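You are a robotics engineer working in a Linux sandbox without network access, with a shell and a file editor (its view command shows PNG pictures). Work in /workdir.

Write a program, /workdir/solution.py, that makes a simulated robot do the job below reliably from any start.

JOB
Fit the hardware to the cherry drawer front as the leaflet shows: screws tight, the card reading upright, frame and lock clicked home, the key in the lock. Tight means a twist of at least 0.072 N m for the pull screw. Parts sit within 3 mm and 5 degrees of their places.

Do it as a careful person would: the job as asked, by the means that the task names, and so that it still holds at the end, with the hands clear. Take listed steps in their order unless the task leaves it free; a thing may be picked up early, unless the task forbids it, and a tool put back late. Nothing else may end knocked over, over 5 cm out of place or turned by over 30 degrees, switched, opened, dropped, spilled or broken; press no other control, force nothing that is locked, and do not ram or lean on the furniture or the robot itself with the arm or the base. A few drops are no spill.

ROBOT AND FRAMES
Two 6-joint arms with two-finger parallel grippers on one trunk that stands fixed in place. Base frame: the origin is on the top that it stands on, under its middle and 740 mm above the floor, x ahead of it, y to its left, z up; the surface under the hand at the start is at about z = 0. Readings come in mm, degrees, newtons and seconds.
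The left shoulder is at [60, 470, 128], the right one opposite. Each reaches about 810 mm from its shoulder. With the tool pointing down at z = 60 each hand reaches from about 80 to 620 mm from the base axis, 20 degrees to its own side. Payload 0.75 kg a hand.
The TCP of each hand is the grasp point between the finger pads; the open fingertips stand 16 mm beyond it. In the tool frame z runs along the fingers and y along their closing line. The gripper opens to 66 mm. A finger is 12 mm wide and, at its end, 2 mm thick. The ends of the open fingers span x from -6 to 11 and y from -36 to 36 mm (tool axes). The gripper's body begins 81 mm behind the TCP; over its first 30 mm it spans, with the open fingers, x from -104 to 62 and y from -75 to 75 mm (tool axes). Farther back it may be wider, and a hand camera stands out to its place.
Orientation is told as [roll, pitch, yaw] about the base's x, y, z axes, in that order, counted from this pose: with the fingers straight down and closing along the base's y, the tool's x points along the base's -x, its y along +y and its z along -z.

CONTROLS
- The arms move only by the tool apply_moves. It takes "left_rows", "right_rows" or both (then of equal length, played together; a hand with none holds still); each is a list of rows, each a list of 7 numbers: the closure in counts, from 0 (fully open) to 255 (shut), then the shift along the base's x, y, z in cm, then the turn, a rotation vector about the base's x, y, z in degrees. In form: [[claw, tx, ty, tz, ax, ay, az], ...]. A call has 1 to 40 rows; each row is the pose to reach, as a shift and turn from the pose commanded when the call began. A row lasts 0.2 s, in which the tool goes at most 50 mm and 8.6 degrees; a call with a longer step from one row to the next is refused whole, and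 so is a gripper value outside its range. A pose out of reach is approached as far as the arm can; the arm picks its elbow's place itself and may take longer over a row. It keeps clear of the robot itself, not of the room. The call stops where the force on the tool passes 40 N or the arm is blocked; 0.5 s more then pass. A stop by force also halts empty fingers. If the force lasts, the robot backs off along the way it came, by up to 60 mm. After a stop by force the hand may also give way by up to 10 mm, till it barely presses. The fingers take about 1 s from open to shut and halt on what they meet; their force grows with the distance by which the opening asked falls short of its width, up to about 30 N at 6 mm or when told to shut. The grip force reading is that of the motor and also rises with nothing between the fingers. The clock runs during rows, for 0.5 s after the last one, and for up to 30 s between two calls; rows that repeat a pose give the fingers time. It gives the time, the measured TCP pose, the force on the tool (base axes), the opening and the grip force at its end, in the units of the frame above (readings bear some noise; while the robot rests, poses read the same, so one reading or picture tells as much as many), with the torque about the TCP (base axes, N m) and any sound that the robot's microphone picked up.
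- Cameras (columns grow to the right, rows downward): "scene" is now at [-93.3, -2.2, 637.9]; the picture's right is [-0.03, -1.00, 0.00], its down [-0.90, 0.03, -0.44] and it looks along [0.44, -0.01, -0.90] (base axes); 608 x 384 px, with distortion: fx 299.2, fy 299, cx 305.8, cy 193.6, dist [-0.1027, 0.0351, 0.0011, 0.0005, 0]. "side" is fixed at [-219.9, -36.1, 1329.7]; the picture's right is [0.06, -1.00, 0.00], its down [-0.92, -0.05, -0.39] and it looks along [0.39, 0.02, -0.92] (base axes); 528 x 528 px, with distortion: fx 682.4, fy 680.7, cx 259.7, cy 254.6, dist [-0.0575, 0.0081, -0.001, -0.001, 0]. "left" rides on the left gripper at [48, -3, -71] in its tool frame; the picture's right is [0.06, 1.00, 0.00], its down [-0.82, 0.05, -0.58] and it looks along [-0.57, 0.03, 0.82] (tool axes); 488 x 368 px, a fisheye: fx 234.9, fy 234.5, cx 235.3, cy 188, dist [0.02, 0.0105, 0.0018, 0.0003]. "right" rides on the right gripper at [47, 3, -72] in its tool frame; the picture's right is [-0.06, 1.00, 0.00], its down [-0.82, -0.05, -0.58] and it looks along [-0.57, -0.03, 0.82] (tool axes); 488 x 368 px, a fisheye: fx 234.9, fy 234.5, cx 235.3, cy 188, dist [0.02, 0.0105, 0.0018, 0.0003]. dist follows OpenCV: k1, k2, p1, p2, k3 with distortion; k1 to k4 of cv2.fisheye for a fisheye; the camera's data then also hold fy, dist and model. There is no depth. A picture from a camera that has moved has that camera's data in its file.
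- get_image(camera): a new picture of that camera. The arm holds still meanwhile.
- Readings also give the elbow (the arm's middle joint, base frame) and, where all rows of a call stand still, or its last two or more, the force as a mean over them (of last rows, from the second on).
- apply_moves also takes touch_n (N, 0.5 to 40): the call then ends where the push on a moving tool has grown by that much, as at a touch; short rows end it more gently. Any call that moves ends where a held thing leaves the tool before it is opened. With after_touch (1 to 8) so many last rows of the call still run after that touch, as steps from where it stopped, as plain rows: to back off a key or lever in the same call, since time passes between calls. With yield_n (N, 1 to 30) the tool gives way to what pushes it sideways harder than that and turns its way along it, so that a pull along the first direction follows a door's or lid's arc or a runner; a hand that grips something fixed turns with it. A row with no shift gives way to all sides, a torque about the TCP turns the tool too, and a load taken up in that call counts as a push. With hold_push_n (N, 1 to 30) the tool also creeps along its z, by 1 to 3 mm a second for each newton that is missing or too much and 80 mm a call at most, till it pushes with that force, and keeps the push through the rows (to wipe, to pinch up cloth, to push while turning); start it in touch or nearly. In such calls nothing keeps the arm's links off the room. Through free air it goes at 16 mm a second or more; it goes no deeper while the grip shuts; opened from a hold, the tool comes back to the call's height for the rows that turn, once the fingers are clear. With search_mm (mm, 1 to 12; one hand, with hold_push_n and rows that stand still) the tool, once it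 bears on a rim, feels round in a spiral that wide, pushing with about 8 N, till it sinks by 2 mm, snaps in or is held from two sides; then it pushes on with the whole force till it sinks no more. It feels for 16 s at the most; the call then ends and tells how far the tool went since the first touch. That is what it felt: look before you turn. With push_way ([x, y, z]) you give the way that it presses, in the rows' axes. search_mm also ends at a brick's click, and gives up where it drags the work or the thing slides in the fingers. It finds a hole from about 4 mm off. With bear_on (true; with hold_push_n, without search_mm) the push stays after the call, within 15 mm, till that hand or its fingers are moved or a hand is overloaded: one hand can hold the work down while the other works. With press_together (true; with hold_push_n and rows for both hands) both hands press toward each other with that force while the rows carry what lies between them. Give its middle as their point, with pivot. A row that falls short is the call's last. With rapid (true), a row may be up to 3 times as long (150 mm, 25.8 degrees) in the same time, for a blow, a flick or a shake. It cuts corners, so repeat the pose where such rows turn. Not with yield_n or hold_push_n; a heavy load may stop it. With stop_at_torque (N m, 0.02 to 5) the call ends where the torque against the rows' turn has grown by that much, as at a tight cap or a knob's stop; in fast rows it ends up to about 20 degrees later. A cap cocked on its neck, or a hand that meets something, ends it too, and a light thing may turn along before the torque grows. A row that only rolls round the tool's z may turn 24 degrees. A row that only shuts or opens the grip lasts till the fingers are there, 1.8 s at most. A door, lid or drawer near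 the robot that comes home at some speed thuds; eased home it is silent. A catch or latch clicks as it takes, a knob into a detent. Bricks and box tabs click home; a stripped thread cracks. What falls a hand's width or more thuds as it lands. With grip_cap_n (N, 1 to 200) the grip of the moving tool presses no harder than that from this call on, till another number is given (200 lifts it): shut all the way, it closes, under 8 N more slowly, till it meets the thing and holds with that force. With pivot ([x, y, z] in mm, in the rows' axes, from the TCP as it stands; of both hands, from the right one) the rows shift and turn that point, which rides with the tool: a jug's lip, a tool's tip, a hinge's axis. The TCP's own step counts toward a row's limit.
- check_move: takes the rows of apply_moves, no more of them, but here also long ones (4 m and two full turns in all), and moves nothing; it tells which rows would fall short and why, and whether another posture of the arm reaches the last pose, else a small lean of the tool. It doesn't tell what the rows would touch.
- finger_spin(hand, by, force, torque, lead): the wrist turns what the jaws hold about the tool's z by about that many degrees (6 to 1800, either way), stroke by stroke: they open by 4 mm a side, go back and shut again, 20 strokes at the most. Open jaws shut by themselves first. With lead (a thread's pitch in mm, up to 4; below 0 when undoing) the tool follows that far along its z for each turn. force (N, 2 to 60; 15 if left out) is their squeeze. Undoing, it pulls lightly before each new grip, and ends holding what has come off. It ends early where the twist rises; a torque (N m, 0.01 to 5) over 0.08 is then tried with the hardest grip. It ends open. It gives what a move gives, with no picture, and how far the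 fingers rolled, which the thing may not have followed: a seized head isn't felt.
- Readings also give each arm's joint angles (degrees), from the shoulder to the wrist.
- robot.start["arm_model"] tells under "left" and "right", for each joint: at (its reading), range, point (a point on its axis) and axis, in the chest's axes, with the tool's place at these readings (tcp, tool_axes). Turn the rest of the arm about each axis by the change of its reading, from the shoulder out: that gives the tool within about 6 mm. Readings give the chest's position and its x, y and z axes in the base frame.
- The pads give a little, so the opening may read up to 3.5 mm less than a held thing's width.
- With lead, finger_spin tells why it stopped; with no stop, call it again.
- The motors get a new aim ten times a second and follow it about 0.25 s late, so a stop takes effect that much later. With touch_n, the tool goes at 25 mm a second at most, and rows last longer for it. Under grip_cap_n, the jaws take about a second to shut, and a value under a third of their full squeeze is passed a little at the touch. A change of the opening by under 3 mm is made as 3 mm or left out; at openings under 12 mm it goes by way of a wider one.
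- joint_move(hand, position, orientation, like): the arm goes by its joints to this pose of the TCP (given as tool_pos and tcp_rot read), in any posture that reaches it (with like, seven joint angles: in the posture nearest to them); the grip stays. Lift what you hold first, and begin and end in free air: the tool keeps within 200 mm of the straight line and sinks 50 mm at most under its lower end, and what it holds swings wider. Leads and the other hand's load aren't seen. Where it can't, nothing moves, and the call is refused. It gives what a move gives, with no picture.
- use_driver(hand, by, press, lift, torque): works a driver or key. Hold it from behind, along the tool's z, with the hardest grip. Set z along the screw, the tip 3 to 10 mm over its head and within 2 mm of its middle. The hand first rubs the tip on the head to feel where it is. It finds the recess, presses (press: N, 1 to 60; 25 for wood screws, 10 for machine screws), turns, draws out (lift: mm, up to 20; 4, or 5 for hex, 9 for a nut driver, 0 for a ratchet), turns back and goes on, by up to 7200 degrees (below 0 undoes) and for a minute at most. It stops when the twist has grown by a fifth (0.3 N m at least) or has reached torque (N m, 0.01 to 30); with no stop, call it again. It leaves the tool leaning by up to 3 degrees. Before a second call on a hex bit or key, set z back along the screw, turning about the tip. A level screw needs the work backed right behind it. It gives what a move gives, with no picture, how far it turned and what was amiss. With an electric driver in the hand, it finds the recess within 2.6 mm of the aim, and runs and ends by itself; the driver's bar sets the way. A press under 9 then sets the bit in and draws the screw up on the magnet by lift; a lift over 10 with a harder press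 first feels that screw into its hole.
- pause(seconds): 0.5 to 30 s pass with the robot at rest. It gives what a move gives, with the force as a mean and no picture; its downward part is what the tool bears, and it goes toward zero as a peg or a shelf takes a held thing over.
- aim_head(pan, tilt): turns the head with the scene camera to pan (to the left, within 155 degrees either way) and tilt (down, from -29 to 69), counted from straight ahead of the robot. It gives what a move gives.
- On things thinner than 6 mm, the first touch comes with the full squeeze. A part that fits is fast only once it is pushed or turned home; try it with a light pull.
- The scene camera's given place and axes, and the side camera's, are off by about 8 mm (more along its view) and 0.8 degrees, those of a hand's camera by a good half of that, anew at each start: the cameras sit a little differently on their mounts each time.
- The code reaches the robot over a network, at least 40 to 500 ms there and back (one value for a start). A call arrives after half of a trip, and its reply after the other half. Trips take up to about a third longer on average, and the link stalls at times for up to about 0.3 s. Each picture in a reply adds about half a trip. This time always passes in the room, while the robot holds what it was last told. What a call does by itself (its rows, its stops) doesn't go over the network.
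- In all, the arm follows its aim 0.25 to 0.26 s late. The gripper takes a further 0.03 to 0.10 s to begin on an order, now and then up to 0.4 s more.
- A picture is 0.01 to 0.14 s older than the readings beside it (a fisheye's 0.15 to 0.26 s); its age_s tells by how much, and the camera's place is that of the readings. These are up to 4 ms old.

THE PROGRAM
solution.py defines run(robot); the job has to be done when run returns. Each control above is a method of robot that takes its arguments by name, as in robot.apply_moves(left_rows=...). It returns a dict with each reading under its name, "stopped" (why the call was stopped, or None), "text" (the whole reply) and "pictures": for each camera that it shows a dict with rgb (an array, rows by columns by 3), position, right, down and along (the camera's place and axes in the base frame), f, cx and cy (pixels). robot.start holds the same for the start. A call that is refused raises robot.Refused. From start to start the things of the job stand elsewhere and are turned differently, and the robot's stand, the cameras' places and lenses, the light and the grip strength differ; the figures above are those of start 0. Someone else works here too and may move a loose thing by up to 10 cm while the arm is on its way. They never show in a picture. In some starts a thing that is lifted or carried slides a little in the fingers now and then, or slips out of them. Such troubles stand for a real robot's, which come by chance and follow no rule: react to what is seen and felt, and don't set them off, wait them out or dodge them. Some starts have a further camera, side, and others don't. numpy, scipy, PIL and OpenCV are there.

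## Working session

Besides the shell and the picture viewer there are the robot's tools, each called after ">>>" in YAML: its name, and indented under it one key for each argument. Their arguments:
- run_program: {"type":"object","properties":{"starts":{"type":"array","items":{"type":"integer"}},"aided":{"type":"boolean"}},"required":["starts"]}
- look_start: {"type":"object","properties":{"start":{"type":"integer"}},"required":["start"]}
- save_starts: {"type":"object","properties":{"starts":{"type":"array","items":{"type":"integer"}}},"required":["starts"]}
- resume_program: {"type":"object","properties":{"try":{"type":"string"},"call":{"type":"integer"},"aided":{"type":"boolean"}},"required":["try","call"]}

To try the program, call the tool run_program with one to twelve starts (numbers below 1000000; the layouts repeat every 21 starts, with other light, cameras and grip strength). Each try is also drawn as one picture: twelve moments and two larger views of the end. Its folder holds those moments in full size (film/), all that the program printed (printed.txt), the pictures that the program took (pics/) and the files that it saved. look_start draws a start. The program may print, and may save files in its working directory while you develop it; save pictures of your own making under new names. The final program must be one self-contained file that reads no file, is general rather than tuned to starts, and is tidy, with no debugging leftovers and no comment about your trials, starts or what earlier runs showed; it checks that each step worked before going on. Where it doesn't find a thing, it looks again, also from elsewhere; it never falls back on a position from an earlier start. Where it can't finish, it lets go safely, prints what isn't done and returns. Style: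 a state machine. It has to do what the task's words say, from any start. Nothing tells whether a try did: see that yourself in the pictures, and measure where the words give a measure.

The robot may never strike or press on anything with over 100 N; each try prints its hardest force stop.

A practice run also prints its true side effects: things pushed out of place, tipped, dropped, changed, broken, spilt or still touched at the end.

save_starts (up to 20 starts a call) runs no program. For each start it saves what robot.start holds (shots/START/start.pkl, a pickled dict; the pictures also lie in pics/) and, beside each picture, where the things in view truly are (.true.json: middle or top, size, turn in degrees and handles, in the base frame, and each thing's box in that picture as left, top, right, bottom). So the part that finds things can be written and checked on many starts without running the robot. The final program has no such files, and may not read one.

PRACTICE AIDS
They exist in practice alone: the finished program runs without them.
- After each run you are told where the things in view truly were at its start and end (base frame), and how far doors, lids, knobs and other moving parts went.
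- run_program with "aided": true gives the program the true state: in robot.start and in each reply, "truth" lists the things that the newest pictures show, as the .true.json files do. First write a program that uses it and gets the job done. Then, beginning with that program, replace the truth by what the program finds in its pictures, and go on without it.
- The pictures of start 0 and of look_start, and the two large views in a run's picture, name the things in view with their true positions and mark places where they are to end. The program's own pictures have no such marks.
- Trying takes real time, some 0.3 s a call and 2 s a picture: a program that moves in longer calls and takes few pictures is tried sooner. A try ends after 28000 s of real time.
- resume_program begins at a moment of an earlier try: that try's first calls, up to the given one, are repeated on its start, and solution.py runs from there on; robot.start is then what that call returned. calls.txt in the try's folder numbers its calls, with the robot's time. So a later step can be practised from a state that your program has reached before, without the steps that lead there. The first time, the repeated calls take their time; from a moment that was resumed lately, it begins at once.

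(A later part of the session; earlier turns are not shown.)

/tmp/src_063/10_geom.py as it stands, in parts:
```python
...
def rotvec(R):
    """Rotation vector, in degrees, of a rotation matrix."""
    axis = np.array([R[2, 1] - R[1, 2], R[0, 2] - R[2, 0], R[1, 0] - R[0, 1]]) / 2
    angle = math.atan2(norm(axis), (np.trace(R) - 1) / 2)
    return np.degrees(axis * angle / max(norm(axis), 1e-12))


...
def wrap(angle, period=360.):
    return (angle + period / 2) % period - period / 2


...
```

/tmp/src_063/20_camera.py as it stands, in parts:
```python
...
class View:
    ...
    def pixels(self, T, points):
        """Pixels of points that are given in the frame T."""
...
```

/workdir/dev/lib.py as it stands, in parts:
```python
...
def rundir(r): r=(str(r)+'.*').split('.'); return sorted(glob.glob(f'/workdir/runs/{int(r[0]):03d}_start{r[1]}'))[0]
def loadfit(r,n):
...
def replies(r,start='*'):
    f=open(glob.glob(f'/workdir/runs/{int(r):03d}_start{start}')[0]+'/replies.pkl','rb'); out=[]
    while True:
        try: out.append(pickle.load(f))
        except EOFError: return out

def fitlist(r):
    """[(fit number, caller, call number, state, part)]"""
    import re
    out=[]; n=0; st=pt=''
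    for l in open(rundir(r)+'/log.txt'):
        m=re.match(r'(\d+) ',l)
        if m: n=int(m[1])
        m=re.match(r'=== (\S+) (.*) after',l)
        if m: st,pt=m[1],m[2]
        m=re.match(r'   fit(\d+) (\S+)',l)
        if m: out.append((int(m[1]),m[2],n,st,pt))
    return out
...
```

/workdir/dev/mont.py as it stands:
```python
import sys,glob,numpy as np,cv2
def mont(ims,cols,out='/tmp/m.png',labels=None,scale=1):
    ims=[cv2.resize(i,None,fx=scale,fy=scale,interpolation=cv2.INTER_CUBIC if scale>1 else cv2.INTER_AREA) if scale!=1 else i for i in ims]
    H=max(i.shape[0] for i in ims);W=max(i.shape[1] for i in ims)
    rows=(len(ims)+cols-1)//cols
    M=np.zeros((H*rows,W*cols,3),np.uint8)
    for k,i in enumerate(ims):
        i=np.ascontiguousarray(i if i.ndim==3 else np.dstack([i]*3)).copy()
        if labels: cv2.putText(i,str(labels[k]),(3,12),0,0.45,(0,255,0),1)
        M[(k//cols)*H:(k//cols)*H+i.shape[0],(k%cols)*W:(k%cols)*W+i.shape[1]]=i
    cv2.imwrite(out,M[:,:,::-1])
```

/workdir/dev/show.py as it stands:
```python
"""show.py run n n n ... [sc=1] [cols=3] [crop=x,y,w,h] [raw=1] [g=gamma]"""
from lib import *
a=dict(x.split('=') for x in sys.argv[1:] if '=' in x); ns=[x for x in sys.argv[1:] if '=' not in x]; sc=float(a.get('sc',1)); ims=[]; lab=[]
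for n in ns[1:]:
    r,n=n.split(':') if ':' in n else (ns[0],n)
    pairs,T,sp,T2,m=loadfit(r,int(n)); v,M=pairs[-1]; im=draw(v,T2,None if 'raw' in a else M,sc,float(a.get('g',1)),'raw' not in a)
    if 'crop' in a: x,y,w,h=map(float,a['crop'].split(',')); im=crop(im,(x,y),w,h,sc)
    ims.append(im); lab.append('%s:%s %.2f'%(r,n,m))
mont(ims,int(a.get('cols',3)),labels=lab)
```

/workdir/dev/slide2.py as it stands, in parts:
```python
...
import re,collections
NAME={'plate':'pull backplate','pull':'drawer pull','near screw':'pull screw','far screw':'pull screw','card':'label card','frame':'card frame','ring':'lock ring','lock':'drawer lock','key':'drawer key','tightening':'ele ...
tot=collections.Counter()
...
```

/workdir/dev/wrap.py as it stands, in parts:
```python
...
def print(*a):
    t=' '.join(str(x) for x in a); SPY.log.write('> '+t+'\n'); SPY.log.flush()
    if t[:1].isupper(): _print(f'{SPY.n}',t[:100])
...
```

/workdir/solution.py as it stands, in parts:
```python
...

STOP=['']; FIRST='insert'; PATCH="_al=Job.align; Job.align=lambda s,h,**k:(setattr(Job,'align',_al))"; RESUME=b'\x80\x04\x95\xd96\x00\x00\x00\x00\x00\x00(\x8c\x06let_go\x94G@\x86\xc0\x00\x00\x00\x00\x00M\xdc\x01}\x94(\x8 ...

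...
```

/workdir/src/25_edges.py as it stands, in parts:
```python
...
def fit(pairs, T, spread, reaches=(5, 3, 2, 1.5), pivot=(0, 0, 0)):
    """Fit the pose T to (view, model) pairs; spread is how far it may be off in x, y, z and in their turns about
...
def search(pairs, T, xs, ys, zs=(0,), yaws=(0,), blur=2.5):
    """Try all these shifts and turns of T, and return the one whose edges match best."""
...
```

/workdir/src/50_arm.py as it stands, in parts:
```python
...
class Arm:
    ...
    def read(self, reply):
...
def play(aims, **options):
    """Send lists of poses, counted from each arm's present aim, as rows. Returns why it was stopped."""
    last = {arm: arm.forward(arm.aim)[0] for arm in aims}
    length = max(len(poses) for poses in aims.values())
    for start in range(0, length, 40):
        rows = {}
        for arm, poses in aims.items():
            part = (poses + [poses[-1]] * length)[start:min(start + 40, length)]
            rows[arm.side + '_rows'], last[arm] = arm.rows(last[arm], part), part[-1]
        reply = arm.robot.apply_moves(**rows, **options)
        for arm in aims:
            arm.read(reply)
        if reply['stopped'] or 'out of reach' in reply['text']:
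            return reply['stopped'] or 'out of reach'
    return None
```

```bash
cd /workdir && python3 - <<'E'
exec(open('/workdir/dev/lib.py').read())
import re
for r,s in [(63,43),(63,42),(63,44),(63,45),(63,46),(63,48),(63,49),(63,50),(63,41)]:
    L=open(rundir(f'{r}.{s}')+'/log.txt').read()
    a=int(re.search(r'=== take lock after call (\d+)',L)[1]); b=int(re.search(r'=== let_go lock after call (\d+)',L)[1])
    out=[]
    for n,k,kw,o in replies(r,s):
        if a<n<=b and k=='apply_moves' and o['left_grasp_force']>5:
            t=[t for t in o['truth'] if t['name']=='drawer lock']
            if t: out.append(f"{wrap(t[0]['yaw']-o['left_tcp_rot'][2],180):.0f}")
    seg=L[L.index('=== take lock'):L.index('=== let_go lock')]
    print(s,' '.join(out),'| est',[float(x.split()[-1]) for x in re.findall(r'> held \[.*?\] \[(.*?)\]',seg)][::2])
E
python3 dev/show.py 63.43 $(awk '/=== take lock/,/=== let_go lock/' runs/063_start43/log.txt | grep "find_part\|feel" | grep -o "fit[0-9]*" | tr -d fit | sed -n '3p;4p;5p;8p;14p;23p' | tr '\n' ' ') sc=6 cols=3 crop=235,192,70,70
```

```text
43 2 2 2 2 -7 -8 -8 -8 -8 -8 -8 -8 -8 -8 -8 -8 -8 -8 -8 -9 | est [0.25, -1.5, -1.41, -1.55, -1.48, -1.19]
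42 -1 -1 -1 -1 -2 -2 -2 -2 -2 -2 -2 -3 -2 -2 -2 -3 -2 -2 -2 -2 -2 -2 -2 | est [-0.18, -0.83, -0.36, -0.34, -0.52, -0.2, 0.46]
44 -0 -0 -0 0 1 0 1 1 1 1 0 0 | est [-0.44, -0.45, -0.34, -0.39]
45 5 5 6 6 6 6 7 7 7 7 6 6 6 6 6 6 6 6 6 6 6 | est [-0.16, 0.01, -0.15, -0.59, -0.15, -0.44]
46 -1 -1 -1 -1 -2 -1 -1 -1 -1 -1 -1 -1 -1 -1 -1 -1 -1 -1 -1 -1 | est [0.36, 0.43, 0.75, 0.83, 0.54, 0.8]
48 -3 -3 -3 -3 -2 -2 -2 -2 -2 -2 -2 -2 -2 -2 -2 -2 -2 -2 -2 -2 -2 -2 -2 -2 -2 -2 -2 -2 -2 -2 -2 -2 | est [0.09, 0.62, 0.86, 0.03, 0.33, 0.53, 0.2, 0.22]
49 1 1 1 1 0 -0 0 0 0 0 0 0 0 0 0 0 0 0 0 0 0 | est [0.2, 0.33, 0.2, 0.43, 0.19, 0.22]
50 -2 -2 -2 -1 -2 -2 -2 -2 -2 -2 -2 -2 -2 | est [-0.35, -0.42, -0.41, 0.19, -0.62]
41 -1 -1 -0 -1 -2 -2 -2 -2 -2 -2 -2 -2 -2 -2 -1 | est [-0.08, 0.13, 0.21, -0.37, -0.45]
```

View /tmp/m.png

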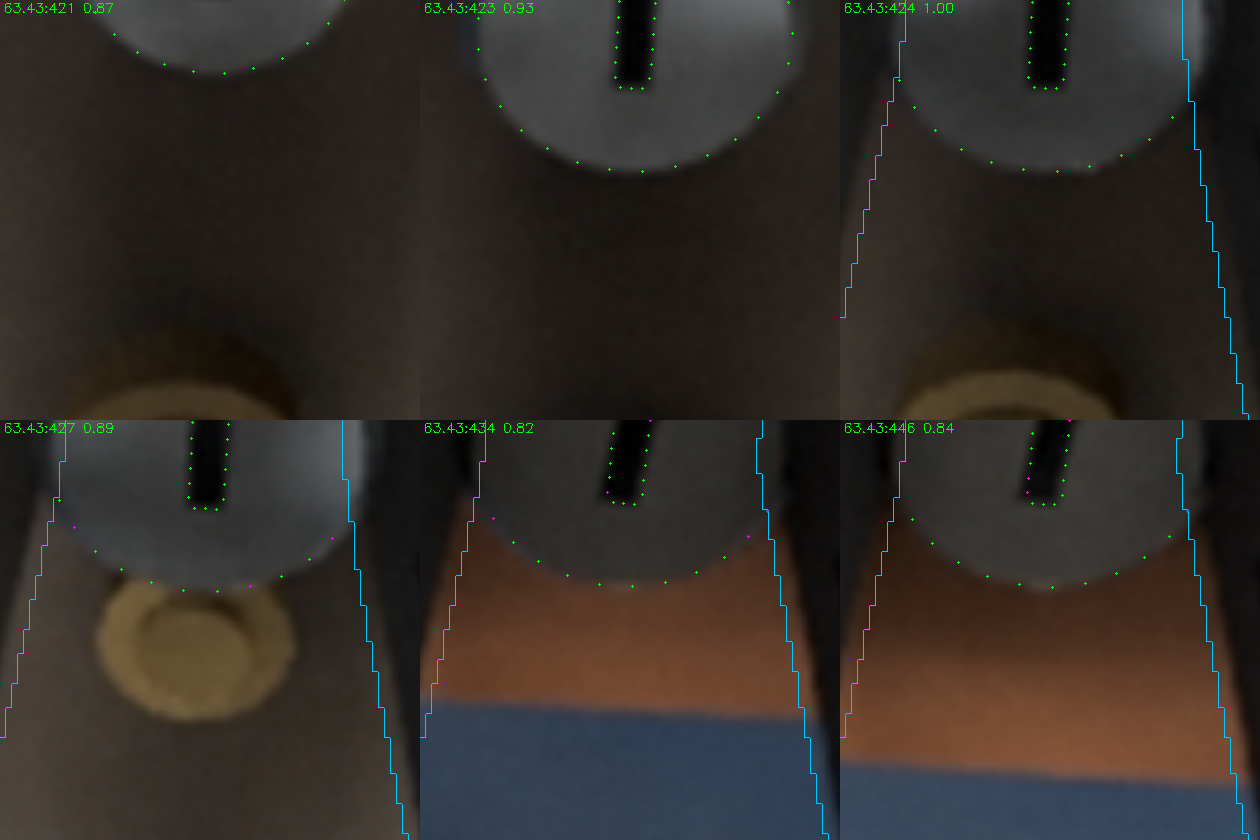

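```bash
cd /workdir && python3 - <<'E'
exec(open('/workdir/dev/lib.py').read())
for n in (424,427,430,434,446):
    pairs,T,spread,T2,m=loadfit('63.43',n); v,M=pairs[0]
    a=v.pixels(T2,np.array([[-3.7,0,6],[3.7,0,6.]])); b=v.pixels(T,np.array([[-3.7,0,6],[3.7,0,6.]]))
    print(n,spread,m,'fit',np.degrees(np.arctan2(*(a[1]-a[0]))),'start',np.degrees(np.arctan2(*(b[1]-b[0]))),a.ravel())
    for sp in (2,6,15):
        T3,m3=fit(pairs,T,(*spread[:5],sp)); print('   ',sp,rotvec((inv(T)@T3)[:3,:3]),round(m3,2))
E
awk '/=== take lock/,/=== insert lock/' runs/063_start43/log.txt | grep "held\|apply\|===" | tail -14 | cut -c1-150
```

```text
424 (0.4, 1.5, 3, 0.7, 0.7, 2) 1.0 fit -3.4689416559025807 start -3.732257157490407 [234.69 155.28 233.72 171.18]
    2 [0.08 0.09 0.28] 1.0
    6 [0.1  0.1  0.86] 1.0
    15 [0.09 0.09 1.08] 1.0
427 (0.4, 1.5, 3, 0.7, 0.7, 2) 0.8947368421052632 fit -3.5034627152664113 start -3.7305475539867796 [234.72 155.33 233.75 171.24]
    2 [0.06 0.12 0.2 ] 0.89
    6 [0.06 0.13 0.57] 0.87
    15 [0.06 0.13 0.57] 0.84
430 (0.4, 1.5, 3, 0.7, 0.7, 2) 0.8157894736842105 fit -5.4542730641762915 start -3.731628881072069 [234.87 154.48 233.36 170.25]
    2 [ 0.04  0.21 -1.48] 0.82
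    6 [-0.03  0.26 -8.17] 0.92
    15 [-0.03  0.29 -9.67] 0.92
434 (0.4, 1.5, 3, 0.7, 0.7, 2) 0.8157894736842105 fit -5.685397348315446 start -3.7210379797995725 [235.07 154.63 233.5  170.4 ]
    2 [ 0.02  0.26 -1.57] 0.79
    6 [-0.05  0.22 -8.5 ] 0.87
    15 [-0.02  0.22 -9.5 ] 0.87
446 (0.4, 1.5, 3, 0.7, 0.7, 2) 0.8421052631578947 fit -5.516913124414835 start -3.7213576287943018 [234.99 154.65 233.47 170.47]
    2 [-0.06  0.09 -1.55] 0.84
    6 [-0.05  0.15 -8.49] 0.92
    15 [-0.04  0.06 -9.8 ] 0.9
526 839.5 apply_moves [] l [461.3, 108.7, 125.9] [-1.8, 0.0, -83.4] F[14.1, -13.1, 4.4] w65.7 g0.1  
=== take lock after call 527 t=839.5
=== recover lock after call 527 t=839.5
528 842.1 apply_moves [('grip_cap_n', 200)] l [461.3, 108.9, 126.1] [-1.8, 0.0, -83.4] F[12.1, -11.0, 2.3] w65.7 g0.0  
529 843.5 apply_moves [] l [460.6, 109.0, 131.2] [-1.7, 0.3, -83.4] F[-6.1, 5.3, -1.9] w65.7 g0.0  
=== seek lock after call 529 t=843.5
530 844.9 apply_moves [] l [440.6, 90.5, 127.4] [-1.7, 0.3, -83.5] F[7.9, -8.3, 0.2] w65.7 g0.1  
532 847.8 apply_moves [] l [442.7, 91.7, 131.0] [-1.8, 0.2, -83.4] F[-3.9, 3.1, -1.5] w65.7 g0.1  
=== take lock after call 533 t=847.8
=== recover lock after call 533 t=847.8
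=== give_up lock after call 533 t=847.8
534 851.2 apply_moves [('grip_cap_n', 200)] l [442.8, 91.6, 131.0] [-1.8, 0.1, -83.4] F[-3.1, 2.9, -0.5] w65.7 g0.0  
=== finish lock after call 534 t=851.2
535 858.4 apply_moves [] l [239.4, 469.4, 281.6] [0.0, 2.0, 0.1] F[0.5, 1.2, -1.1] w65.7 g0.2  
```

```bash
cd /workdir && wc -l src/*.py && cat src/45_parts.py
```

```text
   62 src/10_geom.py
   66 src/20_camera.py
  142 src/25_edges.py
   73 src/30_survey.py
   56 src/40_models.py
  146 src/45_parts.py
  307 src/50_arm.py
   48 src/60_turn.py
  734 src/70_job.py
 1634 total


def grasp(x, z, yaw=0, lean=0):
    """A hand pose with the fingertips at (x, 0, z), leaning toward its camera's side."""
    return planar(x, 0, yaw, z) @ pose(rotation((0, -lean, 0)) @ DOWN) @ shift(z=-TIP)


def sides(profile, colour):
    """The outline of a round upright thing as seen from -x; the profile lists (r0, z0, r1, z1, points)."""
    return np.vstack([line(*((0, s * r0, z0), (0, s * r1, z1))[::-s], count, colour)
                      for r0, z0, r1, z1, count in profile for s in (-1, 1)])


def strip(x0, x1, half, z, colour, side=BOTH):
    """The two long edges of a level strip."""
    return np.vstack([line(*((x0, s * half, z), (x1, s * half, z))[::-s], 10, colour, side) for s in (-1, 1)])


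def drum(*rings):
    """Corners of a round body with these (radius, height) rings."""
    return np.vstack([circle(0, 0, z, r, 12, ANY, span=(-15, 345))[:, :3] for r, z in rings])


@dataclass
class Part:
    """A piece of hardware. Its frame lies in the middle of the face that it rests on when fitted."""
    stand: str                  # what it is kept on
    rest: np.ndarray            # its pose there
    home: np.ndarray            # its pose on the front
    entry: float                # how far it goes into its hole or recess
    width: float                # between the fingers
    grasps: list                # hand poses, each with what it costs
    body: np.ndarray            # corners of its hull
    edges: np.ndarray           # what shows of it from above
    turn: float = .4            # how far it may be turned as it enters
    shank: np.ndarray = None    # what shows of it in the hand, if that differs
    hole: np.ndarray = None     # the opening in another part that it goes into, in its own frame
    swivel: tuple = (.7, .7, 2)     # how far it may turn in the fingers
    period: int = 180           # the least turn that leaves it the same

    def __post_init__(self):
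        self.shank = self.edges if self.shank is None else self.shank
        self.flat = self.entry < 3      # whether it just lies in a shallow recess
        self.long = self.body[:, 0].max() > 30      # whether its tilt shows in its edges
        self.lying = (4, 4, 5, 6, 4, 4) if self.long else (4, 4, 5, .5, .5, 4)      # how far off it may be if loose


def screw(side):
    return Part('screws', shift(0, 20 * side, 21), planar(SCREW_X * side, PULL_ROW, 90 + 90 * side, FOOT - 13), 13, 8.8,
                [(grasp(0, 11 + lean / 12, 0, lean), lean / 2) for lean in (10, 20, 30)],
                drum((2.5, 0), (4.4, 18), (4.4, 22)),
                np.vstack([circle(0, 0, 21.2, 4.2, 24, NOT_BRASS, BOTH, (-115, 115)), circle(0, 0, 22, 2.7, 10, DARK)]),
                180,
                np.vstack([sides([(2.5, 1, 2.5, 10, 10)], STEEL), circle(0, 0, .3, 2.25, 10, BLUE, BOTH, (115, 245)),
                           circle(0, 0, 22, 2.65, 16, DARK)]),
                circle(0, 0, 13, 3.2, 28, DARK), (4, 4, .01), 15)


LOCK_FACE = np.vstack([circle(0, 0, 0, 10.67, 28, ANY), rectangle(0, 0, 0, 7.45, 2.4, (6, 3), DARK)])
PARTS = {
    'plate': Part('board', shift(0, -26, 24), shift(0, PULL_ROW, TOP - .4), .4, 28, [(grasp(-16, -5), 0)],
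                  box((-75, 75), (-14, 14), (0, 3)),
                  np.vstack([rectangle(0, 0, 3, 149.7, 27.8, (30, 8), ANY, INSIDE)]
                            + [circle(s * SCREW_X, 0, 3, 5.5, 14, ANY) for s in (-1, 1)])),
    'pull': Part('board', shift(0, 90, 16), shift(0, PULL_ROW, FOOT - 4), 6, 11, [(grasp(-8, 17), 0)],
                 box((-70, 70), (-9, 9), (-6, 36)),
                 np.vstack([circle(-SCREW_X, 0, 4, 3.4, 14, DARK), line((-69.8, 8.5, 4), (-69.8, -8.5, 4), 8, BRASS),
                            line((41.6, -2.5, 30), (41.6, 2.5, 30), 6, BRASS), strip(-69, -46, 8.85, 4, BRASS, INSIDE),
                            strip(-32, -18, 5.35, 30.5, BRASS), strip(12, 34, 5.35, 30.5, BRASS)]),
                 swivel=(.7, 1, 2)),
    'near screw': screw(-1),
    'far screw': screw(1),
    'card': Part('card', shift(z=30), shift(0, CARD_ROW, TOP - 2.5), 2.5, 38,
                 [(grasp(x, abs(lean) / 12 - 6, yaw, lean), max(-lean, 1.5 * lean) / 2 + abs(x) / 4)
                  for x in spaced(30, 10) for yaw in (0, 180) for lean in spaced(30, 10)],
                 box((-38, 38), (-19, 19), (0, 2)),
                 np.vstack([line((-38, -19, 2), (38, -19, 2), 20, BRIGHT, INSIDE),
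                            line((38, 8.4, 2), (-38, 8.4, 2), 20, PALE),
                            line((38, -19, 2), (38, 8, 2), 10, BRIGHT, INSIDE),
                            line((-38, 8, 2), (-38, -19, 2), 10, BRIGHT, INSIDE)]), .3, period=360),
    'frame': Part('board', shift(0, 35, 16), shift(0, CARD_ROW, TOP), 7, 48, [(grasp(0, .8), 0)],
                  box((-52, 52), (-24, 24), (-7, 6)),
                  np.vstack([rectangle(0, 0, 5.4, 102.7, 47.4, (22, 12), ANY, INSIDE),
                             rectangle(0, 0, 5.4, 72, 32.4, (14, 8), ANY, OUTSIDE)])),
    'ring': Part('board', shift(0, -85, 24), shift(LOCK_X, CARD_ROW, TOP - 1.4), 1.4, 30, [(grasp(0, -4.5), 0)],
                 drum((15, 0), (15, 4)),
                 np.vstack([circle(0, 0, 4, 14.95, 36, BRASS, INSIDE), circle(0, 0, 0, 14.95, 36, BRASS, OUTSIDE),
                            circle(0, 0, 4, 9.9, 24, NOT_BRASS, OUTSIDE)]),
                 180, period=15),
    'lock': Part('board', shift(-60, -85, 22), shift(LOCK_X, CARD_ROW, TOP + 2.6), 18, 24, [(grasp(0, -4), 0)],
                 drum((10, -18), (12.5, 0), (12.5, 6)),
                 moved(shift(z=6), LOCK_FACE), 1.5),
    'key': Part('board', shift(60, -85, 3), shift(LOCK_X, CARD_ROW, TOP + 8.6 - 18), 18, 6, [(grasp(0, 25, 0, 20), 0)],
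                np.vstack([box((-3.5, 3.5), (-1, 1), (0,)), box((-11, 11), (-3, 3), (30, 44))]),
                np.vstack([rectangle(0, 0, 43.2, 17.8, 5.9, (10, 5), DARK, INSIDE),
                           rectangle(0, 0, 24, 17.8, 5.9, (10, 5), DARK, OUTSIDE)]), 1.5,
                np.vstack([moved(shift(-3.5), sides([(1, 3, 1, 14, 8)], BRASS)),
                           line((-3.5, .5, 1.5), (-3.5, -.5, 1.5), 5, BRASS)]), moved(shift(z=18), LOCK_FACE)),
}
STEPS = ['plate', 'pull', 'near screw', 'far screw', 'tightening', 'card', 'frame', 'ring', 'lock', 'key']
CARD_GRIP = 6       # newtons; a harder grip buckles it
SNAP_SPAN = {'frame': 38, 'lock': 9}        # opening of the fingers that press these parts home


def quartered(*parts):
    return np.vstack([moved(planar(0, 0, yaw), part) for yaw in (0, 90, 180, 270) for part in parts])


# The electric screwdriver's frame lies in the tip of its bit.
DRIVER_REST, DRIVER_GRASP = shift(z=6), pose(rotation((0, 0, 90)) @ DOWN, (0, 0, 164))
DRIVER_WIDTH, DRIVER_WEIGHT = 42, 3.4
DRIVER_CROSS = quartered(line((1.25, -1.25, 220), (5.25, -1.25, 220), 3, PALE),
                         line((5.25, -1.25, 220), (5.25, 1.25, 220), 2, PALE),
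                         line((5.25, 1.25, 220), (1.25, 1.25, 220), 3, PALE))
DRIVER_CAP = np.vstack([DRIVER_CROSS, quartered(line((20.75, -16, 216.6), (20.75, 16, 216.6), 10, RED, INSIDE))])
DRIVER_FACE = np.vstack([line(*((s * 20, -19.6, z), (s * 20, -19.6, z + 55))[::s], 14, RED)
                         for s in (-1, 1) for z in (101, 156)]
                        + [line((x, -18.4, 98), (x + 7, -18.4, 98), 5, RED) for x in (-12, 5)])
DRIVER_BIT = sides([(1.2, 1.5, 3.1, 8, 6), (3.25, 10, 3.25, 45, 20), (3.25, 45, 3.25, 84, 10),
                    (7.5, 87.5, 14.5, 94.5, 8)], ANY)
DRIVER_BODIES = box((-21, 21), (-21, 21), (86, 220)), box((-5, 5), (-32, 0), (96, 108))
SEATED, DRIVEN = FOOT + 6.3, FOOT + 1.2     # heights of the bit in a standing screw and in a tight one

# Balls (x, y, z, radius) that hold the two screwdrivers and the upper edges of their stand, in its frame.
UPRIGHTS = np.array([(0, 0, z, 26) for z in range(100, 225, 20)] + [(84, 0, z, 16) for z in range(110, 195, 20)]
                    + [(x, y, 62, 10) for x in np.linspace(-45, 129, 12) for y in (-27, 0, 27)])


def block_edges(x, w, h, z, counts):
    """A wooden block's outline: its top's far edges and its foot's near ones."""
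    return np.vstack([rectangle(x, 0, z, w, h, counts, WARM, INSIDE), rectangle(x, 0, 0, w, h, counts, WARM, OUTSIDE)])


STANDS = {'board': rectangle(0, 0, 16, 190, 240, (26, 32), (.4, 0, -.6, 0), INSIDE),
          'screws': block_edges(0, 50, 80, 30, (14, 18)),
          'card': block_edges(0, 80, 60, 22, (14, 12)),
          'driver': block_edges(42, 190, 70, 70, (30, 12))}


def stand_edges(stand, gone=()):
    """A stand's outline and those of the parts that are still on it. The key leans in its hole, so it is left out."""
    found = [moved(part.rest, part.edges) for name, part in PARTS.items()
             if part.stand == stand and name not in (*gone, 'key')]
    if stand == 'board' and 'plate' in gone:
        found.append(moved(PARTS['plate'].rest, rectangle(0, 0, 0, 100.4, 16.3, (20, 4), BRIGHT)))
    return np.vstack([STANDS[stand]] + found)
```

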